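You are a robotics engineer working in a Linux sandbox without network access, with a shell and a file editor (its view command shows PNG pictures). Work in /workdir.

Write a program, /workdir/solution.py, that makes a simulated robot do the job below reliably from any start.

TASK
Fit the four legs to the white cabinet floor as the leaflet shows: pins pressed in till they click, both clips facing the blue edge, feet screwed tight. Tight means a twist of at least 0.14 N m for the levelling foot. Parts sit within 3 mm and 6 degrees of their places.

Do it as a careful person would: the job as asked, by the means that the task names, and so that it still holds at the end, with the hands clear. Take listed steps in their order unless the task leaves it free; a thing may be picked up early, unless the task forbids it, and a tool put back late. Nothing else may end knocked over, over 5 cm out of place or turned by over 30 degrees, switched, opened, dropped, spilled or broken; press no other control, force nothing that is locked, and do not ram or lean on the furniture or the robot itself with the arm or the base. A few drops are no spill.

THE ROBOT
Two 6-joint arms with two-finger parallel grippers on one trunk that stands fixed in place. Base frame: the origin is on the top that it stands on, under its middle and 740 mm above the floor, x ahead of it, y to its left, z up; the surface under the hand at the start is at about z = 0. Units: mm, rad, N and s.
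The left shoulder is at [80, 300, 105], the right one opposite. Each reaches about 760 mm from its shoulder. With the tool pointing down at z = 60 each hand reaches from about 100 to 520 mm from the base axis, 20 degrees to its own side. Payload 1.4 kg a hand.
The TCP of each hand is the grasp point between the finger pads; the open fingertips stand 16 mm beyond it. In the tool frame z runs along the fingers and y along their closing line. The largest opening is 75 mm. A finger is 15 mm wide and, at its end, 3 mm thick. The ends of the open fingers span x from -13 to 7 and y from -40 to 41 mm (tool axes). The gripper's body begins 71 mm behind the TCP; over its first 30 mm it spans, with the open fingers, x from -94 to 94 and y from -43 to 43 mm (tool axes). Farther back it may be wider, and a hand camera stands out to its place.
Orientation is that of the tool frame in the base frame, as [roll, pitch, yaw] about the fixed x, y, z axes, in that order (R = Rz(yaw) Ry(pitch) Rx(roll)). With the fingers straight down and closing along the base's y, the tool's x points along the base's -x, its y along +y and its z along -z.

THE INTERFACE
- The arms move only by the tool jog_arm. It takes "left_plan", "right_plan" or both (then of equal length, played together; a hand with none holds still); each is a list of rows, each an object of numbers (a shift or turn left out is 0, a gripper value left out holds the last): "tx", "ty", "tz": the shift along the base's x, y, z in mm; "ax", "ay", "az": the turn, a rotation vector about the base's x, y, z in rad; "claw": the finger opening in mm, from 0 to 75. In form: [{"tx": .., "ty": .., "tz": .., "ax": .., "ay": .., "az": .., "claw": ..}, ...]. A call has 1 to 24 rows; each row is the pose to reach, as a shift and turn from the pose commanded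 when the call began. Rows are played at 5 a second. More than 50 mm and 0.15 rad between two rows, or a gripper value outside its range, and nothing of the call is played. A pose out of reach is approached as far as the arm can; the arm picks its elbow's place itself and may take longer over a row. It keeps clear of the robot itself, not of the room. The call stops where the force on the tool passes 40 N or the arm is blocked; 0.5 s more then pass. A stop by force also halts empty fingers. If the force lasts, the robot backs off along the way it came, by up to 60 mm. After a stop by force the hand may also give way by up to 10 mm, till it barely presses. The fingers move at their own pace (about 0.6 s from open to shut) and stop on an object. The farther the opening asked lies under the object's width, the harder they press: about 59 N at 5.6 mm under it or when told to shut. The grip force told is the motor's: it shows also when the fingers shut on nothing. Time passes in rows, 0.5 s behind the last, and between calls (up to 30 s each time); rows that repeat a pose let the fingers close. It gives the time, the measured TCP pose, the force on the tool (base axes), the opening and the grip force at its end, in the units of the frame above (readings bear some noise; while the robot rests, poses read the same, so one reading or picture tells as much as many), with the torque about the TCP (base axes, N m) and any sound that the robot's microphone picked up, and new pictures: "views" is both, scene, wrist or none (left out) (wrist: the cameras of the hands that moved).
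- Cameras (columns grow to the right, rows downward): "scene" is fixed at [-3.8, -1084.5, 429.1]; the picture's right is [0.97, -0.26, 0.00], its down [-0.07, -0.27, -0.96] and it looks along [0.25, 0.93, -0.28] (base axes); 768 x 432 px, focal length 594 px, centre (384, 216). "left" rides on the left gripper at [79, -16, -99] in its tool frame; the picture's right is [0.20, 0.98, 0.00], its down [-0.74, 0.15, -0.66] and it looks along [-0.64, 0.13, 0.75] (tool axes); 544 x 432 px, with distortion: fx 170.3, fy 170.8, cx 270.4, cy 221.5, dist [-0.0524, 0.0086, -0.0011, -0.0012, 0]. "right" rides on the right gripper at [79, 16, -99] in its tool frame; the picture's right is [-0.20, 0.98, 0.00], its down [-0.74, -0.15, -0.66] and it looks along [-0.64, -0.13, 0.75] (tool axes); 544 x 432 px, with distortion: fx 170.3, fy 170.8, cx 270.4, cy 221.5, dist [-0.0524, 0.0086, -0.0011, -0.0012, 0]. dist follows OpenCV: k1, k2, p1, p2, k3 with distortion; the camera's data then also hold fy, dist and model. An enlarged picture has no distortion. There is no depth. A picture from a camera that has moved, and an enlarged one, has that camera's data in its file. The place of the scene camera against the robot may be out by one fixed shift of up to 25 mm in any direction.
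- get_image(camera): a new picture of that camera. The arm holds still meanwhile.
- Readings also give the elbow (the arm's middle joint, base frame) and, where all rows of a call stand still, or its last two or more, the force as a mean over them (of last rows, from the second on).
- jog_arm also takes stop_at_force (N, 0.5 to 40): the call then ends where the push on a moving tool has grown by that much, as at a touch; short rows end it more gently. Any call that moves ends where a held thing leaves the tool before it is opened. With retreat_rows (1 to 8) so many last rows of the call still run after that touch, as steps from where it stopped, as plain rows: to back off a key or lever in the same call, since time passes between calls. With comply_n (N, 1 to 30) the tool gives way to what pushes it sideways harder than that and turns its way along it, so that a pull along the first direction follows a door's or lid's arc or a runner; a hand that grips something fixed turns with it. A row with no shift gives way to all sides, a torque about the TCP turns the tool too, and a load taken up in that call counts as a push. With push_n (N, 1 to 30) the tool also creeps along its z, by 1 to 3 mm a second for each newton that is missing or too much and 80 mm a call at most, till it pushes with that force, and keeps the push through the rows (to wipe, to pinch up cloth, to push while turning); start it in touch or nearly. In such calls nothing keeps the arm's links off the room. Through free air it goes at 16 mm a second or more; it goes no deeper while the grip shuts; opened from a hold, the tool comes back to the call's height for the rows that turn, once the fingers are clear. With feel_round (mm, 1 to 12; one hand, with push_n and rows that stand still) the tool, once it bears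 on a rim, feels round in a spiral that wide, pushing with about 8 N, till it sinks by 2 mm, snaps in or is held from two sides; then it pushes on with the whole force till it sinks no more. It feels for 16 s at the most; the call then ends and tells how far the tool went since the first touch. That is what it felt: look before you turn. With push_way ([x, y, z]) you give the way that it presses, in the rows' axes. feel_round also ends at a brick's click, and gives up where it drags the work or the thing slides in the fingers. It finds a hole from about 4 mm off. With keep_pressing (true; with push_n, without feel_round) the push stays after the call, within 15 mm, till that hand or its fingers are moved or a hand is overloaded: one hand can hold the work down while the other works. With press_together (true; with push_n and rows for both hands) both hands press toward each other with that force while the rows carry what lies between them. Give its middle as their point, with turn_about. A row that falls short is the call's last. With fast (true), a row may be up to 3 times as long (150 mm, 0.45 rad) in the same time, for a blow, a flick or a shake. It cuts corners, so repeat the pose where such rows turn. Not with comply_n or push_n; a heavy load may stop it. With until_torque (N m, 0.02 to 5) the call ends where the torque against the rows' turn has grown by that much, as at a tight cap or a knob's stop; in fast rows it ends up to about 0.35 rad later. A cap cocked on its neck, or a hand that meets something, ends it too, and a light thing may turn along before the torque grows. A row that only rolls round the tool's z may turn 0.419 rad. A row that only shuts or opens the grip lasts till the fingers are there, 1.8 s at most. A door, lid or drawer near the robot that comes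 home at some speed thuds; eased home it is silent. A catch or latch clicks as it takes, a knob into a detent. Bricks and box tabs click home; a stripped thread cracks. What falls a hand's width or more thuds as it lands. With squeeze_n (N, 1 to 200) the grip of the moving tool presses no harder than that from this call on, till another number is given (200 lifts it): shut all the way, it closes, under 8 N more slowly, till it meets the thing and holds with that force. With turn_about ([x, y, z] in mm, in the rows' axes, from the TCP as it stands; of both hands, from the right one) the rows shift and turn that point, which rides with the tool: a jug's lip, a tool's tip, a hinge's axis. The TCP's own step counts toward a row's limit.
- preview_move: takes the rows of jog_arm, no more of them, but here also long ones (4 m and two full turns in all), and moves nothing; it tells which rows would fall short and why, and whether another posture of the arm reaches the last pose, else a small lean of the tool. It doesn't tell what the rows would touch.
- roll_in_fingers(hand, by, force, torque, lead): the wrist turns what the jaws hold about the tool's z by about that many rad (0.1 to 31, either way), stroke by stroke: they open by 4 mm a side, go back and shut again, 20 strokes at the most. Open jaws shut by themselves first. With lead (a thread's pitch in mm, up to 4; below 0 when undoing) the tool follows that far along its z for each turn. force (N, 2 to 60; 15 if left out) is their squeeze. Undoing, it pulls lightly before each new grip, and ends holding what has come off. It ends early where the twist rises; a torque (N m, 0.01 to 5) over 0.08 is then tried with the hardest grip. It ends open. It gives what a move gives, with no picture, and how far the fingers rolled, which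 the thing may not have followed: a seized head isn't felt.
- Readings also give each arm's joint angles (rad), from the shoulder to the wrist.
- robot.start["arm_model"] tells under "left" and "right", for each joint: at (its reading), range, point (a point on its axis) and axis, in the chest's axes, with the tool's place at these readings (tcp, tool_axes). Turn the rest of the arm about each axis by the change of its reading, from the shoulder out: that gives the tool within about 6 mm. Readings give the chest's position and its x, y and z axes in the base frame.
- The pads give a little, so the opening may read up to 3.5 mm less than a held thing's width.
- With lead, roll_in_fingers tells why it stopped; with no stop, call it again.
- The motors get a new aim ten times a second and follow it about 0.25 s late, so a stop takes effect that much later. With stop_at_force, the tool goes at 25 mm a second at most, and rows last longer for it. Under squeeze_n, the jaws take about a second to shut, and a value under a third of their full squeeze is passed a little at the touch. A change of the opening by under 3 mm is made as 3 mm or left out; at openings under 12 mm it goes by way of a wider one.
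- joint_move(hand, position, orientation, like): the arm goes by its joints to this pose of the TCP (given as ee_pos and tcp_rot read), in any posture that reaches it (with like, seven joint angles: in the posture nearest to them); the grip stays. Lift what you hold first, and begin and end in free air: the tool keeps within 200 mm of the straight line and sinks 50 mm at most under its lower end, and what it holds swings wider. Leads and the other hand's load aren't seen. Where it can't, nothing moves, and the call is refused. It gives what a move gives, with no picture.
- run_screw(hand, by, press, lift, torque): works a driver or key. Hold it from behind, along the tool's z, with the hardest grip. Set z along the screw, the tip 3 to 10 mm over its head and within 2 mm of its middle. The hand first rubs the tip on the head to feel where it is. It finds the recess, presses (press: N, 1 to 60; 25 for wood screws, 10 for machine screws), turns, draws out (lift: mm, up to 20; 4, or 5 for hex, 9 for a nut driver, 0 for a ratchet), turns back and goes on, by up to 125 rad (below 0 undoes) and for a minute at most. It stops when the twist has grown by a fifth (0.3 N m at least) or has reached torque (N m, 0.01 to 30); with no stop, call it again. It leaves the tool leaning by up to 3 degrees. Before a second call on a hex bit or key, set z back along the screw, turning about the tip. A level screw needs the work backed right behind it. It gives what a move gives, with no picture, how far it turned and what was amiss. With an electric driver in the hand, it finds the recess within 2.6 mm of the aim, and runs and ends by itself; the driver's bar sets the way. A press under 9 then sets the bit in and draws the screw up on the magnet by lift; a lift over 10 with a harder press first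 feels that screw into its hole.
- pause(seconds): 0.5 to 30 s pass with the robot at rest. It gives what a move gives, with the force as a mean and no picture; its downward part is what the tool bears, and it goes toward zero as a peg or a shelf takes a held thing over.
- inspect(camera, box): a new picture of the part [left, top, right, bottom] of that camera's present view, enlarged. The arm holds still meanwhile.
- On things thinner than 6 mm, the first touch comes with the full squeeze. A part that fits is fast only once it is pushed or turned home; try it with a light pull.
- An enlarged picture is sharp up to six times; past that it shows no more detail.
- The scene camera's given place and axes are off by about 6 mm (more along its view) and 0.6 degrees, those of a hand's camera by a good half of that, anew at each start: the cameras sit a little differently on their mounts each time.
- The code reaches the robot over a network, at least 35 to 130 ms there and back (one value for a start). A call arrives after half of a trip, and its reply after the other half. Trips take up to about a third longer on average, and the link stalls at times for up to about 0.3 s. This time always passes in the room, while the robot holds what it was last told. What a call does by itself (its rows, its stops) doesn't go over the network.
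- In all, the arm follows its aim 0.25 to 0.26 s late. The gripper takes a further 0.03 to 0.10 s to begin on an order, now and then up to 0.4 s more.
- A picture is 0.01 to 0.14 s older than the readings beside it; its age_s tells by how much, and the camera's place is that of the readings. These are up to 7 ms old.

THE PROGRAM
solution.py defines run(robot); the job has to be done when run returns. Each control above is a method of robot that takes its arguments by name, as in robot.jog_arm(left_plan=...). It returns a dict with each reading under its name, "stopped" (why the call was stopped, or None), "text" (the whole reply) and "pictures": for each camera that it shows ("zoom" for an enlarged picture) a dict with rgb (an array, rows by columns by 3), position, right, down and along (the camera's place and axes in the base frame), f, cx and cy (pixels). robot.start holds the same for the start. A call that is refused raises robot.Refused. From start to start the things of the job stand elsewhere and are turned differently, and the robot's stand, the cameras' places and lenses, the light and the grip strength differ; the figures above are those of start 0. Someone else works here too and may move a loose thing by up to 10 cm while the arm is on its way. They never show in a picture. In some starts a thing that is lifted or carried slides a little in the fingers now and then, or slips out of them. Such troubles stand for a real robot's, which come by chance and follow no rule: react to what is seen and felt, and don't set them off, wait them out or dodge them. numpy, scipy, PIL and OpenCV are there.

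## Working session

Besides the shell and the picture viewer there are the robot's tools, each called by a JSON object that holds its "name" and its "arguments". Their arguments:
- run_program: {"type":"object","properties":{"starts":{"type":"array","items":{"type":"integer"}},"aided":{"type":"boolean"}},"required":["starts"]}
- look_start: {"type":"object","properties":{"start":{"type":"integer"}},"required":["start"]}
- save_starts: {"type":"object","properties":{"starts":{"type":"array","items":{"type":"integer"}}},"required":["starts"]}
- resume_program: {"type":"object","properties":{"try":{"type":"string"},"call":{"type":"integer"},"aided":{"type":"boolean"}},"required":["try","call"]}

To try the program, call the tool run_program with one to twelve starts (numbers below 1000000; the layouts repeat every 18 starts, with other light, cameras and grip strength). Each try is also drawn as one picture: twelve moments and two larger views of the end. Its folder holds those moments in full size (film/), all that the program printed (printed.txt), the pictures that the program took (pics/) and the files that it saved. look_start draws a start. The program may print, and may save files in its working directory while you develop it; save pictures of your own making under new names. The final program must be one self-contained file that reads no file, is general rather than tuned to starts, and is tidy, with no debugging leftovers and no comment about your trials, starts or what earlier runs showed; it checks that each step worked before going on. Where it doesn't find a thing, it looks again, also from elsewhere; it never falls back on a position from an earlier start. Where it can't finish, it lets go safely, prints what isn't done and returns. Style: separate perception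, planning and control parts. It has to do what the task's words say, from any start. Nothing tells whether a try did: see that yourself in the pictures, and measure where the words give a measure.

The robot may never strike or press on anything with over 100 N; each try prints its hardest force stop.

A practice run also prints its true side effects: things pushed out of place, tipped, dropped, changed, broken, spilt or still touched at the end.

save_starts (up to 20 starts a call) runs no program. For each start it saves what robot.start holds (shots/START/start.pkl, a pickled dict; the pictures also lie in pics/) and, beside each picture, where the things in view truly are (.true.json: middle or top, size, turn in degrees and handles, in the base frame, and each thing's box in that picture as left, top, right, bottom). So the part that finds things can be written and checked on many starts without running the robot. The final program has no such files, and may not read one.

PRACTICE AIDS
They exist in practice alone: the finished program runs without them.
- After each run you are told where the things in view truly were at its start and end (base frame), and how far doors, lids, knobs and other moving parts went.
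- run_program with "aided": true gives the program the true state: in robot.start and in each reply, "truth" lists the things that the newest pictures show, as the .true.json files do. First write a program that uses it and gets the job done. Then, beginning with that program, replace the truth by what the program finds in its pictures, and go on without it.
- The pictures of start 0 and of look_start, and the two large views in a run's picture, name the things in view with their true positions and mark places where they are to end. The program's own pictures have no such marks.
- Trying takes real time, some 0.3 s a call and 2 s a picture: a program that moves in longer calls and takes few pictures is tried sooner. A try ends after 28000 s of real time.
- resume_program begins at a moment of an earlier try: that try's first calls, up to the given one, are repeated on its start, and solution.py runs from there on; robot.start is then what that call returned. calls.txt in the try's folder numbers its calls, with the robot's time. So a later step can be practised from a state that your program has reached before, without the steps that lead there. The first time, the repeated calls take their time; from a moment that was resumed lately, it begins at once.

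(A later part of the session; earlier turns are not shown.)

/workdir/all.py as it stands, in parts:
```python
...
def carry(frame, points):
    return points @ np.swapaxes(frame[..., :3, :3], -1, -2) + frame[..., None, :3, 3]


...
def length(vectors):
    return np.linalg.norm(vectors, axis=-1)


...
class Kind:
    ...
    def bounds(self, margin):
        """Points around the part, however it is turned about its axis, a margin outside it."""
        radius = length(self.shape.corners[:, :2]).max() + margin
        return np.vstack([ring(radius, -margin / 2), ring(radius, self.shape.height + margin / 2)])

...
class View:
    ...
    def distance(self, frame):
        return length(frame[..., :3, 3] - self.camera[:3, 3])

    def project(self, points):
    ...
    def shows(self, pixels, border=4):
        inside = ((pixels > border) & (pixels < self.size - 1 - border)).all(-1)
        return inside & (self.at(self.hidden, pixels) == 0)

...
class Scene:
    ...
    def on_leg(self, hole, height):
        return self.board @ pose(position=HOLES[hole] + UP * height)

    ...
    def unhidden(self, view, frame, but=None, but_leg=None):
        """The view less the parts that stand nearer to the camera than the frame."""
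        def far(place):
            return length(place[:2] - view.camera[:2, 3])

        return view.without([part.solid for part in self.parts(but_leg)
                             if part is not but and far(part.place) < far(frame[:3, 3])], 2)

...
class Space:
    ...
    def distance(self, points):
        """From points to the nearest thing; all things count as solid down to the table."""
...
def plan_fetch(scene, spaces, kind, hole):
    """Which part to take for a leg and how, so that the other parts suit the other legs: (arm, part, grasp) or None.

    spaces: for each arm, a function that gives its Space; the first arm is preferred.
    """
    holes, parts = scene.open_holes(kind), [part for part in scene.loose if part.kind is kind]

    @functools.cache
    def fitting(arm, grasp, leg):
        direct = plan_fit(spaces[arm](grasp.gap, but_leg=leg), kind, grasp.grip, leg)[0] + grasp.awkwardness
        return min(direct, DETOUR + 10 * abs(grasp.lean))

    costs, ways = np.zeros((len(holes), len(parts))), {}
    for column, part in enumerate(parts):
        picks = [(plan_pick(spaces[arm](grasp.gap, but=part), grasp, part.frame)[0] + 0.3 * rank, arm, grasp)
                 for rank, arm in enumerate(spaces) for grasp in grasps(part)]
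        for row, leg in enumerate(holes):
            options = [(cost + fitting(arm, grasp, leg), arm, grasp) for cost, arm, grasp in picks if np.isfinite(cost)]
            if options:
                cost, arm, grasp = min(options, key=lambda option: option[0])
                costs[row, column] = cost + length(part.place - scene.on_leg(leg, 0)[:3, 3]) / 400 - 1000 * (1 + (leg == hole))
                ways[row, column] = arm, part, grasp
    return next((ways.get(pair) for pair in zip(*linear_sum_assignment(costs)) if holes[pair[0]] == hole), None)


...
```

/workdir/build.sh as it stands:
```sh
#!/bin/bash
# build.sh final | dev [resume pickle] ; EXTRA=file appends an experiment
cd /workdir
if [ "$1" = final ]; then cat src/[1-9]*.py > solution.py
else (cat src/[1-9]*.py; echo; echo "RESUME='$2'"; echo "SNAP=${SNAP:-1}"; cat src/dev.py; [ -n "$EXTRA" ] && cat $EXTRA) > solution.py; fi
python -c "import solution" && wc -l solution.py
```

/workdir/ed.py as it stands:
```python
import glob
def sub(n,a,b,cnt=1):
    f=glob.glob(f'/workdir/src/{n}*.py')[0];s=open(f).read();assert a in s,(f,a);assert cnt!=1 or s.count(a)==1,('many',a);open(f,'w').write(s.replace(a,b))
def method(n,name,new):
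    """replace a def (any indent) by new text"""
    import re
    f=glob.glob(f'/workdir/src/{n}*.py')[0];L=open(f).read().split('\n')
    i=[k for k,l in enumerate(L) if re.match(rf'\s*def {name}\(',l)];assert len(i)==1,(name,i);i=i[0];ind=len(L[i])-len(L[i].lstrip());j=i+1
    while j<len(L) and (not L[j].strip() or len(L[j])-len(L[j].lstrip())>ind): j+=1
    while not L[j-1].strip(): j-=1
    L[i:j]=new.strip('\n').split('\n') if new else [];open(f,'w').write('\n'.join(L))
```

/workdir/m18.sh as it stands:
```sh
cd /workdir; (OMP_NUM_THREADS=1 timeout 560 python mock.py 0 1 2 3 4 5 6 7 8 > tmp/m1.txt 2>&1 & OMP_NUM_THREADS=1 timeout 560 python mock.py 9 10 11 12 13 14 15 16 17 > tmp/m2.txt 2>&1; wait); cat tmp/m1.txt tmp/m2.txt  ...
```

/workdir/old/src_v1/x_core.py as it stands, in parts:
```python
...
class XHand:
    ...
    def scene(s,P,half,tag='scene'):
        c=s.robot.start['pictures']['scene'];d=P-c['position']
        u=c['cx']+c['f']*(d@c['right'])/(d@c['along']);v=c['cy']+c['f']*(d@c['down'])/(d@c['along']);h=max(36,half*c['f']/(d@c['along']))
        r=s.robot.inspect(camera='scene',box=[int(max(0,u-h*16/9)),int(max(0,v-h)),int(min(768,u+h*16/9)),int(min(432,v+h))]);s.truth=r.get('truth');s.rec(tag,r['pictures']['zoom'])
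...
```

```bash
cd /workdir && cat src/20_shapes.py src/40_scene.py
```

```text
# ======================================================================================
# Shapes of the things and of the hand
# ======================================================================================

BOARD_HALF, BOARD_TOP, BLUE_FROM, HOLE_RADIUS = 135.0, 18.0, -124.25, 10.5
HOLES = np.array([[-85.0, -85, 0], [-85, 85, 0], [85, -85, 0], [85, 85, 0]])  # the first two at the blue edge
GREEN, WHITE, GREY, DARK, BLUE, YELLOW, OTHER = (1 << bit for bit in range(7))


def ring(radius, height, count=16):
    angle = np.arange(count) * 2 * np.pi / count
    return np.stack([radius * np.cos(angle), radius * np.sin(angle), np.full(count, float(height))], 1)


def lattice(*lines):
    return np.array(list(itertools.product(*map(np.atleast_1d, lines))), float)


def box_corners(low, high):
    return lattice(*zip(low, high))


class Board:
    """The top of the cabinet floor; its blue edge lies toward -x."""

    patches = [(lattice((-112, -40, 40, 120), (-120, -40, 40, 120), BOARD_TOP), WHITE),
               (lattice(-130, np.linspace(-120, 120, 9), 16), BLUE),
               (np.vstack([lattice((-160, 165), (-80, 80), 0), lattice((-80, 80), (-160, 160), 0)]), GREEN | DARK)]
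    hulls = [box_corners((-BOARD_HALF - 2, -BOARD_HALF, 0), (BOARD_HALF, BOARD_HALF, BOARD_TOP))]

    def __init__(self):
        along = np.linspace(-0.96, 0.96, 60)[:, None]
        middle, half = (BOARD_HALF + BLUE_FROM) / 2, (BOARD_HALF - BLUE_FROM) / 2
        sides = [((BLUE_FROM, 0), (0, BOARD_HALF), (-1, 0)), ((BOARD_HALF, 0), (0, BOARD_HALF), (1, 0)),
                 ((middle, BOARD_HALF), (half, 0), (0, 1)), ((middle, -BOARD_HALF), (half, 0), (0, -1))]
        points = [a + along * b for a, b, _ in sides] + [(hole + ring(HOLE_RADIUS, 0, 20))[:, :2] for hole in HOLES]
        darker = [np.tile(n, (60, 1)) for _, _, n in sides] + [-ring(1, 0, 20)[:, :2] for _ in HOLES]
        self.points = np.c_[np.vstack(points), np.full(sum(map(len, points)), BOARD_TOP)]
        self.darker = np.c_[np.vstack(darker), np.zeros(len(self.points))]
        self.painted = (np.arange(len(self.points)) < 60) | (np.arange(len(self.points)) >= 240)

    def contours(self, eye):
        """Points on the edges that show from the eye, their tangents, and the way to the darker side."""
        shows = self.painted | (((eye - self.points) * self.darker).sum(1) < 0)
        return self.points[shows], np.cross(UP, self.darker[shows]), self.darker[shows]


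class Hole:
    """One hole of the cabinet floor, about its own axis."""

    def contours(self, eye):
        out = ring(1, 0, 90)
        return out * HOLE_RADIUS + UP * BOARD_TOP, np.cross(UP, out), -out


class Leaflet:
    """The sheet that leans back behind the work, about the middle of its lower edge."""

    HALF, SLOPE = 210.0, 297.0 * np.array([np.sin(0.5), 0, np.cos(0.5)])
    patches = [(lattice(0, np.linspace(-200, 200, 6), 0) + SLOPE * 0.04, WHITE),
               (lattice(0, (-202, 202), 0) + SLOPE * 0.3, WHITE),
               (lattice(-9, np.linspace(-190, 190, 6), 0), GREEN),
               (lattice((0, 25), (-220, 220), 0), GREEN | DARK)]
    hulls = [lattice(0, (-HALF, HALF), 0).repeat(2, 0) + np.outer([0, 1, 0, 1], SLOPE)]

    def contours(self, eye):
        along, side = np.linspace(0.03, 0.97, 40)[:, None], np.array([0, self.HALF, 0])
        points = np.vstack([side * (2 * along - 1), side + along * self.SLOPE, along * self.SLOPE - side])
        return (points, unit(np.repeat([side, self.SLOPE, self.SLOPE], 40, 0)),
                unit(np.repeat([-self.SLOPE, side, -side], 40, 0)))


class Turned:
    """A round part. Its section runs counter-clockwise in (radius, height); marks are changes of colour."""

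    def __init__(self, section, marks=(), solids=(), plates=()):
        self.section = np.array(section, float)
        self.marks, self.solids, self.plates = marks, solids, plates
        self.radius, self.height = self.section.max(0)
        self.spacing = min(1.5, self.radius / 10)
        self.hulls = [np.vstack([ring(r, low), ring(r, high)]) for r, low, high in solids]
        self.hulls += [box_corners(*plate) for plate in plates]
        self.corners = np.vstack(self.hulls or [ring(self.radius, self.height)])
        filled = np.zeros((int(self.height * 8) + 9, int(self.radius * 8) + 9), np.uint8)
        cv2.fillPoly(filled, [np.round(self.section * 8 + 4).astype(np.int32)], 1)
        filled[:, :4] = filled[:, 4:5]
        self.filled = cv2.erode(filled, np.ones((3, 3), np.uint8)) > 0

    def contains(self, points):
        r = np.clip(np.hypot(points[..., 0], points[..., 1]) * 8 + 4.5, 0, self.filled.shape[1] - 1).astype(int)
        z = np.clip(points[..., 2] * 8 + 4.5, 0, self.filled.shape[0] - 1).astype(int)
        inside = self.filled[z, r]
        for low, high in self.plates:
            inside |= ((points > np.add(low, 0.2)) & (points < np.subtract(high, 0.2))).all(-1)
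        return inside

    def hides(self, points, eye):
        steps = np.r_[0.6:6:0.6, 6:max(self.height, 2 * self.radius) * 1.3:1.5]
        return self.contains(points[:, None] + unit(eye - points)[:, None] * steps[:, None]).any(1)

    def contours(self, eye):
        v, spacing = self.section, self.spacing
        run = np.roll(v, -1, 0) - v
        normal = unit(np.c_[run[:, 1], -run[:, 0]])
        far = np.hypot(eye[0], eye[1])
        points, tangents = [], []
        for i, (r, z) in enumerate(v):
            (nr, nz), (pr, pz) = normal[i], normal[i - 1]
            if r > 0:
                out = ring(1, 0, max(16, int(2 * np.pi * r / spacing)))
                toward = out @ eye - r
                faces, before = nr * toward + nz * (eye[2] - z) > 0, pr * toward + pz * (eye[2] - z) > 0
                keep = (faces != before) & (pr * nz - pz * nr > 0) | faces & before & (i in self.marks)
                points.append(out[keep] * r + UP * z)
                tangents.append(np.cross(UP, out[keep]))
            graze = (r - nz * (eye[2] - z) / nr) / max(far, 1e-6) if nr > 0.2 else 2
            count = int(np.hypot(*run[i]) / spacing)
            if abs(graze) < 1 and count > 1:
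                line = v[i] + run[i] * ((np.arange(count) + 0.5) / count)[:, None]
                for angle in bearing(eye) + np.arccos(graze) * np.array([-1, 1]):
                    frame = np.array([[np.cos(angle), np.sin(angle), 0], UP])
                    points.append(line @ frame)
                    tangents.append(np.tile(unit(run[i]) @ frame, (count, 1)))
        for low, high in self.plates[:1]:
            self._plate_outline(np.array(low, float), np.array(high, float), eye, spacing, points, tangents)
        points, tangents = np.vstack(points), np.vstack(tangents)
        shows = ~self.hides(points, eye)
        return points[shows], tangents[shows], np.zeros((shows.sum(), 3))

    @staticmethod
    def _plate_outline(low, high, eye, spacing, points, tangents):
        for axis, a, b in ((0, 1, 2), (1, 0, 2), (2, 0, 1)):
            for at_a, at_b in itertools.product((low, high), repeat=2):
                faces = [eye[k] < low[k] if at is low else eye[k] > high[k] for k, at in ((a, at_a), (b, at_b))]
                if faces[0] != faces[1]:
                    line = np.arange(low[axis] + spacing, high[axis] - spacing / 2, spacing)
                    edge = np.zeros((len(line), 3))
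                    edge[:, axis], edge[:, a], edge[:, b] = line, at_a[a], at_b[b]
                    points.append(edge)
                    tangents.append(np.tile(np.eye(3)[axis], (len(line), 1)))


class ClipPlate:
    """The plate of a clip without its ring."""

    def contours(self, eye):
        points, tangents, darker = CLIP.shape.contours(eye)
        keep = points[:, 0] < -CLIP.shape.radius - 2
        return points[keep], tangents[keep], darker[keep]


@dataclass(eq=False)
class Kind:
    """A kind of part. Heights are those of its lowest point, above the table."""
    name: str
    shape: Turned
    patches: list  # points of the standing part and around it, with the colours that they show
    colours: int
    tilts: tuple  # degrees, at which it comes to rest when it has fallen over
    holes: tuple  # the legs that get one
    width: float  # between the fingers
    hold: float  # where the pads take it, above its lowest point
    clear: float  # as it just passes over the leg
    entry: float  # as it meets the mouth that it goes into
    seat: float  # when it is home
    top: float  # the opening that sets the fingertips on its top
    host: "Kind" = None
    rest: float = 0.0  # as it is laid out

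    def bounds(self, margin):
        """Points around the part, however it is turned about its axis, a margin outside it."""
        radius = length(self.shape.corners[:, :2]).max() + margin
        return np.vstack([ring(radius, -margin / 2), ring(radius, self.shape.height + margin / 2)])

    def standing(self, places):
        """The part's pose as it stands at places of a surface, or in its rack."""
        return upright(places * [1, 1, 0] + UP * self.rest if self.rest else places)

    def resting(self, tilt):
        """The part's pose as it lies at a tilt, with its middle above the origin."""
        spin = turn([0, tilt, 0])
        return pose(spin, [-spin[0, 2] * self.shape.height / 2, 0, -(self.shape.corners @ spin[2]).min()])

    @property
    def heap(self):
        """Patches for the part as it lies any way round, about the place under its middle."""
        radius, far = self.shape.radius, np.hypot(self.shape.radius, self.shape.height / 2)
        return [(np.vstack([ring(0.45 * radius, 0.8 * radius, 8), [0, 0, 0.8 * radius]]), self.colours),
                (ring(far + 6, 0, 12), (GREEN | WHITE | GREY | BLUE | OTHER) & ~self.colours)]


BOARD, HOLE, LEAFLET = Board(), Hole(), Leaflet()
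SOCKET = Kind(
    "socket",
    Turned([(4.3, 0), (9, 0), (10, 1), (10, 11), (28, 11), (28, 15), (27, 16), (21.6, 16), (21.6, 34.1), (20.7, 35),
            (18.3, 35), (16.5, 33.2), (16.5, 16), (6, 16), (4.3, 14.3)],
           marks=range(5, 15), solids=[(10, 0, 11), (28, 11, 16), (21.6, 16, 35)]),
    [(np.vstack([ring(19, 35, 6), ring(25, 16, 6), ring(0, 25, 1)]), DARK), (ring(35, 0, 10), GREEN | WHITE)],
    colours=DARK, tilts=(31.5, 108.5, 180), holes=(0, 1, 2, 3),
    width=43.2, hold=28, clear=18, entry=18, seat=7, top=36)
PIN = Kind(
    "pin",
    Turned([(0, 0), (3, 0), (4, 1), (4, 14), (8, 14), (8, 28), (8.25, 29), (8.25, 42), (8, 43), (7, 44), (0, 44)],
           marks=(9,), solids=[(4, 0, 14), (8.25, 14, 44)]),
    [(lattice(0, 0, (20, 30, 40)), YELLOW), (ring(15, 40, 6), GREEN | WHITE | GREY | DARK | OTHER)],
    colours=YELLOW, tilts=(90,), holes=(0, 1, 2, 3),
    width=16.5, hold=38, clear=42, entry=23, seat=9, top=0, host=SOCKET, rest=5)
TUBE = Kind(
    "tube",
    Turned([(12.4, 0), (15, 0), (16, 1), (16, 72.2), (16, 79), (15, 80), (13.6, 80), (12.4, 78.8), (12.4, 71.8)],
           marks=(3, 5, 6, 7, 8), solids=[(16, 0, 80)]),
    [(lattice(0, 0, (5, 25, 45, 60)), DARK), (ring(14, 79, 8), GREY), (ring(25, 0, 8), GREEN | WHITE)],
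    colours=DARK, tilts=(90,), holes=(0, 1, 2, 3),
    width=32, hold=58, clear=53, entry=42, seat=23, top=26, host=SOCKET)
CLIP = Kind(
    "clip",
    Turned([(16.6, 0.8), (20.6, 0.8), (20.6, 13.1), (16.6, 13.1)], marks=(2, 3), solids=[(20.6, 0, 14)],
           plates=[((-30, -20.8, -0.2), (-26.3, 20.8, 13)), ((-26.3, -5.5, 0.8), (-19.5, 5.5, 13))]),
    [(ring(18.6, 12, 10), GREY | DARK), (ring(4, 0, 3), GREEN | WHITE), (ring(38, 0, 8), GREEN | WHITE)],
    colours=GREY | DARK, tilts=(), holes=(0, 1),
    width=41.2, hold=11.5, clear=103, entry=102.2, seat=41.5, top=36, host=TUBE)
FOOT = Kind(
    "foot",
    Turned([(0, 0), (10, 0), (11.5, 1.5), (11.5, 26), (24.9, 26), (24.9, 37.1), (23.9, 38.1), (20, 38.1), (20, 38.5),
            (0, 38.5)], marks=(8,), solids=[(11.5, 0, 26), (25, 26, 38.5)]),
    [(ring(15, 38.5, 6), GREY | WHITE), (ring(24, 35, 8), DARK), (ring(33, 0, 8), GREEN | WHITE)],
    colours=GREY | DARK, tilts=(61.5, 90, 180), holes=(0, 1, 2, 3),
    width=49.8, hold=31, clear=103, entry=103, seat=78.7, top=0, host=TUBE)
KINDS = (SOCKET, PIN, TUBE, CLIP, FOOT)  # in the leaflet's order

PIN_HEAD = Turned([(0, 15)] + [(8, 15)] + PIN.shape.section[5:].tolist(), marks=(5,))  # what shows of it in a hole
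TUBE_OVER_CLIP = [np.vstack([ring(16, 32), ring(16, 80)])]
CLIP_FACE = 30.0  # from the ring's axis to the outside of its plate
CLIP_RING, CLIP_PLATE = Turned(CLIP.shape.section, CLIP.shape.marks), ClipPlate()
THREAD_START, THREAD_PITCH = 88.0, 3.0  # a foot's height as its thread takes, and its travel in a turn
RACK_RADIUS, RACK_TOP = 31.0, 20.0  # the pins' rack about each pin
RACK = [np.vstack([ring(RACK_RADIUS, 0), ring(RACK_RADIUS, RACK_TOP)])]
ARM_BASE = [box_corners((-38, -102, 0), (38, 102, 15)), np.vstack([ring(38, 0), ring(38, 70)])]

PAD = np.array([0.0, 0.0, 8.0])  # the middle between the finger pads, in the tool frame
FINGERTIPS = np.array([0.0, 0.0, 16.0])
# A finger by its sections in the tool frame: z, rear x, front x, thickness.
FINGER = np.array([[16, -6, 7, 3], [0, -15, 7, 6], [-20, -30, 8, 12], [-40, -56, 9, 20], [-55, -94, 10, 26],
                   [-71, -94, 10, 26]], float)


def finger_sections(gap, side):
    return np.array([[(x, side * (gap / 2 + y), z) for x in (rear, front) for y in (0, thick)]
                     for z, rear, front, thick in FINGER])


def hand_hulls(gap):
    """Convex pieces of the hand as its own camera sees it, in the tool frame."""
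    hulls = [box_corners((-94, -45, -101), (10, 45, -66)), box_corners((-74, -30, -170), (-14, 30, -101))]
    for cuts in (finger_sections(gap, -1), finger_sections(gap, 1)):
        hulls += [np.vstack(pair) for pair in zip(cuts, cuts[1:])]
    return hulls


def hand_cloud(gap, sign):
    """Balls (x, y, z, radius) in the tool frame that stand for the hand's surface."""
    points = [lattice(np.linspace(-94, 10, 6), np.linspace(-45, 45, 5), -66), lattice((-94, 10), (-45, 0, 45), -101)]
    for cuts in (finger_sections(gap, -1), finger_sections(gap, 1)):
        points += [np.linspace(a, b, 4, endpoint=False).reshape(-1, 3) for a, b in zip(cuts[:4], cuts[1:5])]
        points += [cuts[4], cuts[5]]
    points = np.vstack(points)
    balls = [(85, -16 * sign, -105, 19), (60, -10 * sign, -118, 16), (30, 0, -112, 18), (-44, 0, -130, 34),
             (-44, 0, -190, 62)]
    return np.vstack([np.c_[points, np.zeros(len(points))], balls])


@dataclass(eq=False)
class Part:
    kind: Kind
    frame: np.ndarray

    @property
    def place(self):
        return self.frame[:3, 3]

    @property
    def middle(self):
        return self.place + self.frame[:3, 2] * self.kind.shape.height / 2

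    @property
    def tilt(self):
        return tilt_of(self.frame)

    @property
    def solid(self):
        return self.frame, self.kind.shape.hulls

    @property
    def posts(self):
        """Upright cylinders (x, y, radius, top) that contain the part."""
        lean, out = np.sin(self.tilt), []
        for radius, low, high in self.kind.shape.solids:
            heights = np.linspace(high, low, 2 + int((high - low) * lean / 10) if self.tilt else 1)
            out += [(x, y, radius, z + radius * lean) for x, y, z in carry(self.frame, np.outer(heights, UP))]
        if self.kind is CLIP:
            out += [(x, y, 4.5, z) for x, y, z in carry(self.frame, lattice(-28, np.linspace(-18, 18, 6), 13))]
        return out


class Ground:
    """The table from above: where it was seen bare, and where something stands that isn't known."""

    LOW, CELL, SIZE = np.array([-200.0, -900.0]), 4.0, (250, 450)
    POINTS = lattice(LOW[0] + CELL * np.arange(SIZE[0]), LOW[1] + CELL * np.arange(SIZE[1]), 0)

    def __init__(self, views, earlier=None):
        bare, seen = np.zeros((2, len(self.POINTS)), bool) if earlier is None else earlier.record.copy()
        for view in views:
            pixels = view.project(self.POINTS)
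            shows = view.shows(pixels, 1) & view.ahead(self.POINTS)
            seen |= shows
            bare |= shows & (view.at(view.colours, pixels) == GREEN)
        self.record, self.bare = np.array([bare, seen]), bare.reshape(self.SIZE)
        strange = cv2.morphologyEx((seen & ~bare).reshape(self.SIZE).astype(np.uint8), cv2.MORPH_OPEN, np.ones((4, 4)))
        self.depth = self.CELL * (distance_transform_edt(strange) - distance_transform_edt(1 - strange))

    def at(self, layer, points):
        index = np.clip((points[..., :2] - self.LOW) / self.CELL + 0.5, 0, np.subtract(self.SIZE, 1)).astype(int)
        return layer[index[..., 0], index[..., 1]]


class Scene:
    """What is known of the things on the table."""

    TALLEST = 80.0  # of what lies about, apart from leaflets

    def __init__(self, bases):
        self.bases = bases
        self.board = self.leaflet = self.ground = None
        self.earlier = None  # the ground as it was mapped before the first search
        self.astray = set()  # the kinds of which a part has left its place
        self.loose, self.racks = [], []
        self.shunned = []  # the hand's poses in which the present step has gone wrong
        self.fitted = [{} for _ in HOLES]  # for each leg, the height of each kind of part on it

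    def on_leg(self, hole, height):
        return self.board @ pose(position=HOLES[hole] + UP * height)

    def leg(self, hole):
        return [Part(kind, self.on_leg(hole, height)) for kind, height in self.fitted[hole].items()]

    def parts(self, but_leg=None):
        return self.loose + [part for hole in range(len(HOLES)) if hole != but_leg for part in self.leg(hole)]

    def open_holes(self, kind):
        return [hole for hole in kind.holes if kind not in self.fitted[hole]]

    def lacking(self, kind):
        return len(self.open_holes(kind)) - sum(part.kind is kind for part in self.loose)

    def add(self, part):
        self.loose.append(part)
        if part.kind is PIN and not part.tilt and self.on_surface(part.place[None])[0, 2] == 0:
            self.racks.append(part.place * [1, 1, 0])

    def over_board(self, points):
        return (np.abs(carry(inverse(self.board), points)[:, :2]) < BOARD_HALF).all(1)

    def on_surface(self, points):
        """The points of the table, the floor or the pins' rack that lie under the given ones."""
        raised = self.over_board(points)
        for rack in self.racks:
            raised |= length(points[:, :2] - rack[:2]) < RACK_RADIUS - 6
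        return np.c_[points[:, :2], BOARD_TOP * raised]

    def grounded(self, kind, frame):
        """A measured pose, at the height of the surface that the part must be lying on."""
        above = np.array([0, kind.rest, BOARD_TOP]) - carry(frame, kind.shape.corners)[:, 2].min()
        return shifted(frame, UP * np.clip(min(above, key=abs), -4, 4))

    def fixtures(self):
        """The leaflet and the arms' bases, as (frame, convex pieces)."""
        return [(self.leaflet, LEAFLET.hulls)] + [(upright([*base, 0]), ARM_BASE) for base in self.bases]

    def map_ground(self, views):
        known = self.fixtures() + [(upright(place), RACK) for place in self.racks] + [(self.board, BOARD.hulls)]
        known += [part.solid for part in self.parts()]
        self.ground = Ground([view.without(known, 6) for view in views], self.earlier)

    def unhidden(self, view, frame, but=None, but_leg=None):
        """The view less the parts that stand nearer to the camera than the frame."""
        def far(place):
            return length(place[:2] - view.camera[:2, 3])

        return view.without([part.solid for part in self.parts(but_leg)
                             if part is not but and far(part.place) < far(frame[:3, 3])], 2)

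    def has_room(self, kind, places):
        """Whether the middle of a part could be above each of the places, by all that is known to be there."""
        free = np.ones(len(places), bool)
        for base in self.bases:
            free &= (np.abs(places[:, :2] - base) > (45, 108)).any(1)
        for part in self.parts():
            free &= length(places[:, :2] - part.middle[:2]) > 0.8 * (kind.shape.radius + part.kind.shape.radius)
        return free

    def is_new(self, part):
        return all(length(part.middle - other.middle) > 0.5 * (part.kind.shape.radius + other.kind.shape.radius)
                   for other in self.parts())

    def within_reach(self, places):
        return (places[:, 0] > self.bases[:, 0].min() - 20) & (length(places[:, None, :2] - self.bases).min(1) < 620)

    def in_plain_view(self, view, part, within):
        clear = self.unhidden(view, part.frame, but=part)
        return view.distance(part.frame) < within and clear.shows(clear.project(carry(part.frame, part.kind.bounds(2))), 15).all()

    def looks_right(self, view, part):
        frames = part.frame @ table_grid((-4, -4), (4, 4), 2)
        return likeliest([self.unhidden(view, part.frame, but=part)], part.kind.patches, frames)[1] > 0.6

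    def unexplained(self, views):
        return [view.without(self.fixtures() + [part.solid for part in self.parts()], 1.5) for view in views]

    def hints(self, views, kind, places):
        """How well the colours agree with a part at each of the places; one that went astray may have fallen over."""
        scores = likeness(views, kind.patches, kind.standing(places))
        return np.maximum(scores, likeness(views, kind.heap, upright(places))) if kind in self.astray else scores

    def proposals(self, views, kind, centre):
        """Places about a centre where the colours hint at one more part of a kind, the likeliest first."""
        views = self.unexplained(views)
        ground = Ground(views)
        points = self.on_surface(Ground.POINTS[length(Ground.POINTS - centre) < 470])
        clear = ground.bare | self.over_board(Ground.POINTS).reshape(Ground.SIZE)
        roomy = ground.at(cv2.blur(clear.astype(np.float32), (27, 27)), points)
        near_something = ground.at(cv2.erode(ground.bare.astype(np.uint8), np.ones((11, 11))), points) == 0
        keep = (roomy > 0.25) & near_something & self.has_room(kind, points) & self.within_reach(points)
        if kind in self.astray:
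            keep &= self.earlier.at(self.earlier.depth, points) < 8
        points, found = points[keep], []
        scores = self.hints(views, kind, points) * np.minimum(1, 0.5 + roomy[keep])
        scores -= np.maximum(0, length(points - centre) - 330) / 700
        if kind in self.astray:
            scores += 0.2 * np.exp(-length((points - centre)[:, :2]) / 60)
        while len(points) and scores.max() > 0.45 and len(found) < 12:
            found.append(points[scores.argmax()])
            scores[length(points - found[-1]) < 1.5 * kind.shape.radius + 8] = 0
        return found
```

```bash
cd /workdir && cat src/30_vision.py
```

```text
# ======================================================================================
# Perception
# ======================================================================================

class View:
    """A picture of a hand's camera, with that camera's true pose."""

    def __init__(self, picture, kinematics, q):
        self.kinematics, self.q = kinematics, q
        self.image = picture["rgb"]
        self.size = np.array(self.image.shape[1::-1])
        self.focal = np.array([picture["f"], picture.get("fy", picture["f"])])
        self.centre = np.array([picture["cx"], picture["cy"]]) - 0.5
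        self.lens = np.array(picture.get("dist", np.zeros(5)), float)
        self.hidden = np.zeros(self.image.shape[:2], np.uint8)
        self.colours = None
        self.relocate()

    def relocate(self):
        """Work out the camera's pose from the arm's newest calibration."""
        self.hand = self.kinematics.true_pose(self.q)
        self.camera = self.hand @ self.kinematics.mount

    def distance(self, frame):
        return length(frame[..., :3, 3] - self.camera[:3, 3])

    def project(self, points):
        local = (points - self.camera[:3, 3]) @ self.camera[:3, :3]
        depth = np.maximum(local[..., 2], 0.3 * length(local) + 1e-6)
        x, y = local[..., 0] / depth, local[..., 1] / depth
        k1, k2, p1, p2 = self.lens[:4]
        r2 = x * x + y * y
        gain = 1 + k1 * r2 + k2 * r2 * r2
        return self.centre + self.focal * np.stack([x * gain + 2 * p1 * x * y + p2 * (r2 + 2 * x * x),
                                                    y * gain + p1 * (r2 + 2 * y * y) + 2 * p2 * x * y], -1)

    def scale(self, point):
        """Pixels per mm at the point."""
        return self.focal[0] / max(30.0, (point - self.camera[:3, 3]) @ self.camera[:3, 2])

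    def ahead(self, points):
        return unit(points - self.camera[:3, 3]) @ self.camera[:3, 2] > 0.3

    def without(self, things, margin):
        """The view less the pixels that these (frame, convex pieces) cover, and margin mm around them."""
        view = copy.copy(self)
        view.hidden = self.hidden.copy()
        for frame, hulls in things:
            for hull in hulls:
                points = carry(frame, hull)
                points = ((points[:, None] + points) / 2).reshape(-1, 3) if len(hull) <= 8 else points
                if self.ahead(points).any():
                    outline = cv2.convexHull(np.round(self.project(points)).astype(np.int32))
                    cv2.fillPoly(view.hidden, [outline], 1)
                    cv2.polylines(view.hidden, [outline], True, 1, 1 + int(2 * margin * self.scale(points.mean(0))))
        return view

    def shows(self, pixels, border=4):
        inside = ((pixels > border) & (pixels < self.size - 1 - border)).all(-1)
        return inside & (self.at(self.hidden, pixels) == 0)

    def at(self, layer, pixels):
        index = np.clip(pixels + 0.5, 0, self.size - 1).astype(int)
        return layer[index[..., 1], index[..., 0]]

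    def outline(self, shape, frame):
        """The shape's edges that should show: points in its frame, pixels, normals, and whether these point to dark."""
        points, tangents, darker = shape.contours(carry(inverse(frame), self.camera[None, :3, 3])[0])
        pixels = self.project(carry(frame, points))
        run = unit(self.project(carry(frame, points + 0.1 * tangents)) - pixels)
        normals = np.c_[-run[:, 1], run[:, 0]]
        sign = np.sign(((self.project(carry(frame, points + 0.1 * darker)) - pixels) * normals).sum(1))
        normals[sign < 0] *= -1
        keep = self.shows(pixels)
        return points[keep], pixels[keep], normals[keep], sign[keep] != 0

    def edges(self, pixels, normals, signed, reach):
        """How far along each normal the best edge lies, and how distinct it is (0 to 1)."""
        steps = np.arange(-reach - 2.5, reach + 2.51, 0.5)
        image, colours = self.image.astype(np.float32), 0
        for aside in (-1, 0, 1):
            grid = (pixels + aside * normals[:, ::-1] * [-1, 1])[:, None] + steps[:, None] * normals[:, None]
            colours = colours + cv2.remap(image, grid.astype(np.float32), None, cv2.INTER_LINEAR,
                                          borderMode=cv2.BORDER_REPLICATE) / 3
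        slope = 2 * gaussian_filter1d(colours, 1.5, axis=1, order=1)[:, 4:-4]
        strength = np.where(signed[:, None], np.maximum(-slope[..., 0], 0), np.sqrt((slope ** 2).mean(-1)))
        before, middle, after = strength[:, :-2], strength[:, 1:-1], strength[:, 2:]
        contrast = middle / (colours.mean(-1)[:, 5:-5] + 30)
        peaks = contrast * ((middle >= before) & (middle > after))
        best = (np.sqrt(peaks) * np.exp(-0.5 * (steps[5:-5] / reach) ** 2)).argmax(1)
        row = np.arange(len(best))
        a, b, c = before[row, best], middle[row, best], after[row, best]
        offset = steps[5:-5][best] + np.clip(0.25 * (a - c) / np.minimum(a - 2 * b + c, -1e-6), -0.5, 0.5)
        return offset, np.clip((peaks[row, best] - 0.02) / 0.08, 0, 1)

    def edge_field(self, width):
        """The picture's structure tensor, blurred over so many pixels."""
        smooth = cv2.GaussianBlur(np.log(self.image.astype(np.float32) + 30), None, width)
        slopes = np.stack([cv2.Sobel(smooth, -1, 1, 0), cv2.Sobel(smooth, -1, 0, 1)], -1) * np.float32(width / 8)
        slopes[self.hidden > 0] = 0
        return np.einsum("...ca,...cb->...ab", slopes, slopes) / 3

    def scores(self, shape, frame, candidates, field):
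        """How much more of the shape's outline lies on edges than would by chance, for poses near the frame."""
        points, _, normals, _ = self.outline(shape, frame)
        every = max(1, len(points) // 120)

        def score(frames):
            seen = self.at(field, self.project(carry(frames, points[::every])))
            across = np.einsum("...pab,pa,pb->...p", seen, normals[::every], normals[::every])
            along = np.maximum(seen[..., 0, 0] + seen[..., 1, 1] - across, 0)
            match = np.sqrt(np.clip((np.sqrt(np.abs(across)) - np.sqrt(along)) / 0.15, 0, 1))
            return (match - Fit.CHANCE).sum(-1) * every

        return in_batches(score, candidates, 600)


class Fit:
    """A shape's pose, fitted to the edges of some views. spread: its prior root covariance, as steps of nudged()."""

    CHANCE, ENOUGH = 0.3, 0.45  # shares of an outline on edges: where there is no such thing, and to count as seen

    def __init__(self, shape, views, prior, spread, start=None, reaches=(4, 3, 2, 1.5, 1.5)):
        self.frame = prior if start is None else start
        stiffness = np.linalg.inv(spread @ spread.T)
        self.support, self.count, self.information = 0.0, 0, np.zeros((6, 6))
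        for reach in reaches:
            found = [self._matches(shape, view, reach) for view in views]
            jac, miss, weight = (np.concatenate(column) for column in zip(*found))
            if len(miss) < 12:
                self.support, self.count = 0.0, 0
                break
            step, off, width = np.zeros(6), difference(self.frame, prior), max(0.45, reach / 4)
            for _ in range(4):
                trust = weight / (1 + ((miss - jac @ step) / width) ** 2) ** 1.5
                self.information = (jac.T * trust) @ jac / (1.5 * width) ** 2
                step = np.linalg.solve(self.information + stiffness,
                                       (jac.T * trust) @ miss / (1.5 * width) ** 2 - stiffness @ off)
            self.frame = nudged(self.frame, step)
            agree = np.minimum(1, 2 * weight) * (np.abs(miss - jac @ step) < 0.8)
            self.support, self.count = agree.mean(), agree.sum()
        self.doubt = np.sqrt(np.diag(np.linalg.inv(self.information + stiffness)))

    @property
    def merit(self):
        return self.count * (1 - self.CHANCE / max(self.support, 0.01))

    def convinces(self, count):
        return self.support >= self.ENOUGH and self.count >= count

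    def _matches(self, shape, view, reach):
        points, pixels, normals, signed = view.outline(shape, self.frame)
        if not len(points):
            return np.zeros((0, 6)), np.zeros(0), np.zeros(0)
        miss, weight = view.edges(pixels, normals, signed, reach)
        moved = np.stack([view.project(carry(nudged(self.frame, 0.01 * e), points)) for e in np.eye(6)], -1)
        return ((moved - pixels[..., None]) * normals[..., None]).sum(1) / 0.01, miss, weight


def spread(shift, tilt, yaw=0.01, axes=np.eye(3)):
    """Root covariance of a pose: mm along the axes, degrees about the first two and about the third."""
    out = np.zeros((6, 6))
    out[:3, :3] = axes * shift
    out[3:, 3:] = axes * np.radians(np.r_[np.broadcast_to(tilt, 2), yaw]) * LEVER
    return out


def around(frame, ways, step):
    """The poses on a grid about the frame; each of the ways is a step of nudged() that reaches to the grid's end."""
    lines = [np.linspace(-1, 1, 1 + 2 * int(np.ceil(length(way[:3]) / step + length(way[3:]) / 6)))
             for way in ways]
    steps = np.stack(np.meshgrid(*lines), -1).reshape(-1, len(ways)) @ np.array(ways)
    return pose(turn(steps[:, 3:] / LEVER) @ frame[:3, :3], frame[:3, 3] + steps[:, :3])


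def locate(shape, view, priors, doubt, ways, step=0.8):
    """The best of several fits, begun at the likeliest poses of grids about one or more priors."""
    priors, starts = np.reshape(priors, (-1, 4, 4)), []
    field = view.edge_field(max(1.0, 0.56 * step * view.scale(priors[0, :3, 3])))
    for prior in priors:
        candidates = around(prior, ways, step)
        scores = view.scores(shape, prior, candidates, field)
        for _ in range(3 if len(priors) == 1 else 1):
            starts.append((scores.max(), prior, candidates[scores.argmax()]))
            scores[length(difference(candidates, starts[-1][2]) * [1, 1, 1, 0.2, 0.2, 0.2]) < 1.3] = -np.inf
    reaches = np.maximum(step * np.array([5, 3.7, 2.5, 1.5, 0]), 1.5)
    return max((Fit(shape, [view], prior, doubt, start, reaches)
                for _, prior, start in sorted(starts, key=lambda start: -start[0])[:8]), key=lambda fit: fit.merit)


def colour_classes(image):
    """What each pixel of a wide picture looks like; the grey gripper at its lower edge gives the white balance."""
    light = np.log(cv2.GaussianBlur(image.astype(np.float32), None, 0.7) + 4)
    tint = np.stack([light[..., 1] - light[..., 0], light[..., 1] - light[..., 2]], -1)
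    rows, columns = image.shape[:2]
    tint -= np.median(tint[-rows // 8:, columns * 4 // 9:columns * 5 // 9].reshape(-1, 2), 0)
    cool, warm, light = tint[..., 0], tint[..., 1], light.mean(-1)
    green = (cool > 0.06) & (warm > 0.04) & (warm < 0.45)
    light -= np.percentile(light[green], 60) if green.sum() > 2000 else np.median(light)
    plain = (np.abs(cool) < 0.16) & (np.abs(warm) < 0.25)
    return np.select([(warm > 0.85) & (cool > -0.35), (cool > 0.2) & (warm < 0), green & (light > -0.85),
                      light < -0.55, plain & (light > 0.25), plain],
                     [YELLOW, BLUE, GREEN, DARK, WHITE, GREY], OTHER).astype(np.uint8)


def likeness(views, patches, frames):
    """How well the colours seen agree with a thing's patches (0 to 1), for each frame; near views count more."""
    def score(frames):
        weights = np.array([view.distance(frames) ** -3.0 for view in views])
        total = np.ones(len(frames))
        for points, colours in patches:
            agree, seen, points = [], [], carry(frames, points)
            for view in views:
                pixels = view.project(points)
                shows = view.shows(pixels, 1)
                agree.append((shows & (view.at(view.colours, pixels) & colours > 0)).mean(-1))
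                seen.append(shows.mean(-1))
            unseen = 0.15 * (weights * (np.array(seen) > 0)).max(0) + 1e-12
            total *= (weights * agree).sum(0) / ((weights * seen).sum(0) + unseen)
        return total ** (1 / len(patches))

    return in_batches(score, frames, 3000)


def likeliest(views, patches, frames):
    scores = likeness(views, patches, frames)
    return frames[scores.argmax()], scores.max()


def table_grid(low, high, step, yaws=0.0):
    grid = lattice(np.arange(low[0], high[0] + 0.1, step), np.arange(low[1], high[1] + 0.1, step), yaws)
    return upright(grid * [1, 1, 0], grid[:, 2])


def board_guesses(views, frames, count):
    """Some distinct frames at which the colours look most like the floor; its thin blue edge is made to look broad."""
    views = [copy.copy(view) for view in views]
    for view in views:
        view.colours = view.colours | cv2.dilate(view.colours & BLUE, np.ones((17, 17)))
    scores = likeness(views, BOARD.patches, frames)
    for _ in range(count):
        if scores.max() > 0.4:
            best = frames[scores.argmax()]
            scores[length(frames[:, :2, 3] - best[:2, 3]) + 120 * length(frames[:, :2, 0] - best[:2, 0]) < 36] = 0
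            yield best


def find_board(view, near):
    """The cabinet floor near a pose, in one wide picture; None if it doesn't show well."""
    guesses = board_guesses([view], near @ table_grid((-56, -56), (56, 56), 8, np.radians(np.arange(-15, 16, 5))), 3)
    for guess in itertools.chain([near], guesses):
        for reaches in (12, 8, 5, 3, 2, 2), (25, 17, 12, 8, 5, 3, 2, 2):
            fit = Fit(BOARD, [view], guess, spread(25, 4, 5), reaches=reaches)
            if fit.support > 0.8 and fit.count > 90 and fit.doubt.max() < 4:
                return fit
    return None


def seek_board(views):
    """The pose of the cabinet floor, sought all over the table in wide pictures; None if it isn't found."""
    eye = np.mean([view.camera[:2, 3] for view in views], 0)
    for guess in board_guesses(views, table_grid(eye - 500, eye + 500, 20, np.radians(np.arange(0, 360, 12))), 6):
        for view in views:
            fit = find_board(view, guess)
            if fit and likeness([view], BOARD.patches, fit.frame[None])[0] > 0.6:
                return upright(fit.frame[:3, 3] * [1, 1, 0], yaw_of(fit.frame))
    return None


def find_leaflet(views, board):
    """The leaflet, which faces the robot from behind the floor."""
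    frames = upright(board[:3, 3]) @ table_grid((140, -240), (300, 240), 12, np.radians(np.arange(-20, 21, 4)))
    best = likeliest(views, LEAFLET.patches, frames)[0]
    frames = best @ table_grid((-12, -20), (12, 20), 4, np.radians(np.arange(-4, 5)))
    best = likeliest(views, LEAFLET.patches, frames)[0]
    return Fit(LEAFLET, views, best, spread([5, 5, 0.1], [0.01, 1], 1.5, best[:3, :3]), reaches=(4, 3, 2)).frame


def find_plate(view, ring_fit):
    """A clip, given the fit of its ring: the turn at which its plate shows. Unconvincing if it shows at none."""
    if not ring_fit.convinces(25):
        return ring_fit
    turns = ring_fit.frame @ upright(np.zeros(3), np.radians(np.arange(0, 360, 10)))
    plate = locate(CLIP_PLATE, view, turns, spread(0.4, 0.7, 5), [np.r_[0, 0, 0, UP * LEVER * 0.09]])
    if not plate.convinces(18):
        return Fit(CLIP.shape, [], plate.frame, spread(1, 1), reaches=())
    return Fit(CLIP.shape, [view], plate.frame, spread(1, 0.7, 3))


def find_resting(kind, view, near, reach):
    """A loose part within reach mm of a pose."""
    ways = list(np.eye(6)[:2] * reach)
    if tilt_of(near) > 0.1:
        return locate(kind.shape, view, near, spread([reach, reach, 2], 3, 4), ways + [np.eye(6)[5] * LEVER * 0.06])
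    fit = locate({PIN: PIN_HEAD, CLIP: CLIP_RING}.get(kind, kind.shape), view, near, spread([reach, reach, 1.5], 0.5), ways)
    return find_plate(view, fit) if kind is CLIP else fit


def find_astray(kind, view, place):
    """The pose of a part near a place of a surface, standing, fallen over or leaning on something; None if none shows."""
    standing = [upright(place)] + [kind.standing(place)] * (kind.rest > 0)
    best = max((find_resting(kind, view, near, 28) for near in standing), key=lambda fit: fit.merit)
    for tilts, step in (kind.tilts, 5), (range(12, 125, 16), 10):
        if kind.tilts and not (step > 5 and best.convinces(50)):
            priors = [upright(place, np.radians(np.arange(0, 360, 360 if tilt == 180 else step)))
                      @ kind.resting(np.radians(tilt)) for tilt in tilts]
            fit = locate(kind.shape, view, np.concatenate(priors), spread([12, 12, 6], 6, 6), np.eye(6)[:2] * 16, 1.6)
            if fit.support > Fit.ENOUGH + 0.1 and fit.merit > best.merit:
                best = fit
    return tidied(kind, best.frame) if best.convinces(50) else None


def find_on_leg(kind, view, near):
    """A round part on a leg's axis, at about the height of a pose."""
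    return locate(PIN_HEAD if kind is PIN else kind.shape, view, near, spread([2.5, 2.5, 8], 1),
                  list(np.eye(6)[:3] * [[2.4], [2.4], [10]]))


def find_clip_on_leg(view, near):
    """A clip on a leg's axis, at any turn."""
    return find_plate(view, locate(CLIP_RING, view, near, spread([1, 1, 4], 1), np.eye(6)[:3] * [[0.8], [0.8], [4]]))


def find_held(kind, view, grip, reach, swings=(0,)):
    """A part between the fingers, within reach mm of where grip (its pose in the tool frame) has it.

    swings: the angles (degrees) by which it may have turned about the pads.
    """
    axes = view.hand[:3, :3]
    ways = [np.r_[axis * far, 0, 0, 0] for axis, far in zip(axes.T, (reach, 1.5, reach))]
    doubt = spread([reach, 1.5, reach], 1, 3 if kind is CLIP else 0.01, (view.hand @ grip)[:3, :3])
    doubt[:3, :3] = axes * [reach, 1.5, reach]
    doubt = np.c_[doubt, np.r_[0, 0, 0, axes[:, 1] * np.radians(min(reach / 2, 3)) * LEVER]]
    swung = pose(turn(np.outer(np.radians(swings), [0, 1, 0])), PAD) @ pose(position=-PAD)
    return locate(kind.shape, view, view.hand @ swung @ grip, doubt, ways, 0.8 if len(swings) == 1 else 1.5)


def tidied(kind, frame):
    """A measured pose, less the turn of a round part about its axis and any slight tilt."""
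    tilt = tilt_of(frame)
    if kind is CLIP:
        return upright(frame[:3, 3], yaw_of(frame))
    if tilt < 0.1:
        return upright(frame[:3, 3])
    if tilt > np.pi - 0.15:
        return pose(TOOL_DOWN, frame[:3, 3])
    return upright(frame[:3, 3], bearing(frame[:3, 2])) @ pose(turn([0, tilt, 0]))


def sighting(view, fit):
    """A fit of the floor as evidence on the arm: its pose in the camera, and a weight for steps away from it."""
    lever = np.eye(6)
    lever[:3, 3:] = np.cross(fit.frame[:3, 3] - view.camera[:3, 3], np.eye(3)) / LEVER
    covariance = np.linalg.inv(fit.information + 1e-4 * np.eye(6)) + 0.4 ** 2 * lever @ lever.T
    return view.q, inverse(view.camera) @ fit.frame, np.linalg.inv(np.linalg.cholesky(covariance))


def calibrate(kinematics, sightings, board, board_known):
    """Fit the arm's errors to its sightings of the floor. Returns the floor's pose."""
    q, seen, weights = map(np.array, zip(*sightings))
    count = len(kinematics.errors)

    def placed(x):
        return upright([x[-3], x[-2], 0], x[-1] / LEVER)

    def residual(x):
        kinematics.set_errors(x[:count])
        miss = difference(kinematics.true_pose(q) @ kinematics.mount @ seen, placed(x))
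        return np.r_[(weights @ miss[..., None]).ravel(), (x[:count] - kinematics.EXPECTED) / kinematics.SPREAD,
                     (x[count:] - first[count:]) * (10.0 if board_known else 1e-3)]

    first = np.r_[kinematics.errors, board[:2, 3], yaw_of(board) * LEVER]
    best = gauss_newton(residual, first, 4)
    kinematics.set_errors(best[:count])
    return placed(best)
```

```bash
cd /workdir; time bash m18.sh; python -m pyflakes solution.py 2>&1 | head; awk 'length>125{print FILENAME": "FNR": "length}' src/[1-9]*.py
```

```text
0:  . . . . l10 r0 . r0 . l20 . . l15 r0 l20 [l 170 10] r20 [r 120 20] r20 [l 180 0] r10 [r 180 0] [r drag0] [r drag0] ddAll four legs are fitted.
calls 645 sim 1074 cpu 66
1:  . . . . . . . . . l20 . . . . . [l 180 0] l10 [l 180 0] l10 [l 130 0] l10 [l 130 0] ddddAll four legs are fitted.
calls 642 sim 1048 cpu 61
2:  . . . . . . . . l30 . . l20 . l-0 l10 [l 150 10] l10 [l 180 0] . [l 180 0] l10 [l 160 0] ddddAll four legs are fitted.
calls 620 sim 1009 cpu 60
3:  . . . . . . . . l10 l38 . l10 . . l10 [l 150 10] l10 [l 180 10] . [l 180 0] l10 [l 180 0] ddddAll four legs are fitted.
calls 623 sim 1017 cpu 57
4:  . . . . . . . . l20 l10 . l20 . . l10 [l 180 10] l10 [l 180 0] . [l 180 0] l10 [l 170 0] ddddAll four legs are fitted.
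calls 617 sim 993 cpu 54
5:  . . . . l10 r0 . r0 . l20 . . l15 r0 l20 [l 180 0] r20 [r 130 15] r20 [l 180 0] r10 [r 180 0] [r drag0] [r drag0] ddAll four legs are fitted.
calls 637 sim 1068 cpu 97
6:  . . . . . . . . l20 l10 . . . . l10 [l 170 10] l10 [l 180 10] . [l 180 0] l10 [l 180 0] ddddAll four legs are fitted.
calls 619 sim 1005 cpu 51
7:  . . . . . . . . . l20 . . . . l10 [l 180 10] l10 [l 170 10] l10 [l 180 0] . [l 180 0] ddddAll four legs are fitted.
calls 616 sim 1003 cpu 59
8:  . . . . . . . . l20 l38 . l10 . . l10 [l 160 10] l10 [l 180 10] . [l 180 0] l10 [l 180 0] ddddAll four legs are fitted.
calls 616 sim 995 cpu 51
9:  . . . . . l10 . . . l10 . . l10 . l20 [l 170 15] l20 [l 130 15] l10 [l 180 0] r20 [l 180 0] ddddAll four legs are fitted.
calls 629 sim 1034 cpu 91
10:  . . . . . . . . l20 l10 . l10 . . l10 [l 170 10] l10 [l 180 10] . [l 180 0] l10 [l 180 0] ddddAll four legs are fitted.
calls 617 sim 996 cpu 52
11:  . . . . . . . . l20 l30 l20 . . . l10 [l 170 15] l10 [l 170 15] . [l 180 0] l10 [l 180 0] ddddAll four legs are fitted.
calls 620 sim 1004 cpu 61
12:  . . . . . . . . l10 l30 . . l0q20 . l20 [l 180 0] l10 [l 180 10] l20 [l 150 0] l10 [l 180 0] ddddAll four legs are fitted.
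calls 618 sim 1003 cpu 51
13:  . . . . l10 r0 . r0 . l20 . . l0q20 r0 l30 [l 170 10] r20 [r 100 10] r20 [l 180 0] r10 [r 180 0] [r drag0] [r drag0] ddAll four legs are fitted.
calls 655 sim 1083 cpu 78
14:  . . . . . . . . . l20 . . . . l20 [l 180 0] l10 [l 170 15] l10 [l 180 0] l10 [l 180 0] ddddAll four legs are fitted.
calls 620 sim 1007 cpu 66
15:  . . . . . . . . . l20 . . . . l10 [l 170 15] l20 [l 170 15] l10 [l 180 0] l10 [l 180 0] ddddAll four legs are fitted.
calls 620 sim 1012 cpu 58
16:  . . . . l10 r0 . r0 . l20 . l10 l15 r0 l30 [l 170 15] r20 [r 80 15] r20 [l 180 0] r10 [r 180 0] [r drag0] [r drag0] ddAll four legs are fitted.
calls 670 sim 1091 cpu 84
python3.13: No module named pyflakes
src/40_scene.py: 142: 130
src/50_planning.py: 406: 127
real	9m20.027s
user	18m24.648s
sys	0m3.325s
```

```bash
cd /workdir && cat > p11.py <<'EOF'
from ed import *
method('40','in_plain_view','''
    def in_plain_view(self, view, part, within):
        clear, pixels = self.unhidden(view, part.frame, but=part), view.project(carry(part.frame, part.kind.bounds(2)))
        return view.distance(part.frame) < within and clear.shows(pixels, 15).all()
''')
sub('50','''                costs[row, column] = cost + length(part.place - scene.on_leg(leg, 0)[:3, 3]) / 400 - 1000 * (1 + (leg == hole))
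''','''                cost += length(part.place - scene.on_leg(leg, 0)[:3, 3]) / 400
                costs[row, column] = cost - 1000 * (1 + (leg == hole))
''')
EOF
python p11.py; awk 'length>120{print FILENAME": "FNR": "length}' src/[1-9]*.py; ./build.sh dev; df -h /workdir | tail -1; du -sh runs; cat x3.py
```

```text
src/30_vision.py: 297: 124
src/30_vision.py: 302: 122
src/50_planning.py: 156: 122
src/50_planning.py: 230: 123
src/50_planning.py: 358: 125
src/70_job.py: 56: 121
src/70_job.py: 179: 121
2393 solution.py
/dev/vda        252G   23G   59G  28% /
21G	runs
# experiment: two legs only, each part is let go of once on its way (some tipped first), no screwing
import types
_work=Job.work
def work(s):
    D.rng=np.random.default_rng(int(abs(s.arms[0].kinematics.tool[:3,3].sum())*1000+s.arms[0].wide_picture['rgb'].sum())%2**31)
    a,b=int(D.rng.integers(2)),2+int(D.rng.integers(2))
    s.steps=[x for x in s.steps if x[0]=='fit' and x[2] in (a,b)];D.dropped=set();D.known=None
    _work(s)
Job.work=work
def screw(s,hole):
    s.scene.fitted[hole][FOOT]=THREAD_START;FOOT.seat=THREAD_START;return True
Job.screw=screw
_go=Job.go
def go(s,q,gap=None):
    arm=s.arm
    if arm.held and s.steps[0] not in D.dropped:
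        D.dropped.add(s.steps[0]);sp=s.space(held=arm.held);way=sp.low_route(arm.q,q)
        if way is not None:
            rows=sp.rows(way,25);k=max(1,int(len(rows)*D.rng.uniform(.1,.85)));arm.travel(rows[:k]);tip=D.rng.random()<.6
            if tip:
                for ang in D.rng.permutation([-.8,-.6,.6,.8]):
                    h=shifted(arm.hand,UP*12)@pose(turn([0,ang,0]));c,qq=sp.cost([h[None]],14,6)
                    if np.isfinite(c[0]) and np.abs(qq[0,0]-arm.q).max()<1.2: arm.move(h);break
            say('DROP',arm.held.kind.name,brief(arm.load),'tilt %.0f'%np.degrees(tilt_of(arm.load)))
            D.known=list(s.scene.loose);arm.held=None;arm.set_fingers(arm.gap+14);raise Slip('let go')
    return _go(s,q,gap)
Job.go=go
_pf=plan_fetch
def plan_fetch(scene,spaces,kind,hole):
    mine=[p for p in scene.loose if p.kind is kind and D.known is not None and p not in D.known]
    if D.known is not None and D.job.steps[0] in D.dropped:
        say('FOUND' if mine else 'NOT FOUND',*[f'{brief(p)} tilt {np.degrees(p.tilt):.0f} '+true_near(kind.name,to_true(p.middle)) for p in mine])
        if mine: scene=types.SimpleNamespace(loose=mine,open_holes=lambda k:[hole],on_leg=scene.on_leg)
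    r=_pf(scene,spaces,kind,hole);say('plan_fetch',brief(r));return r
def enough(s,action,kind,hole): return time.time()-D.T0>4200
```

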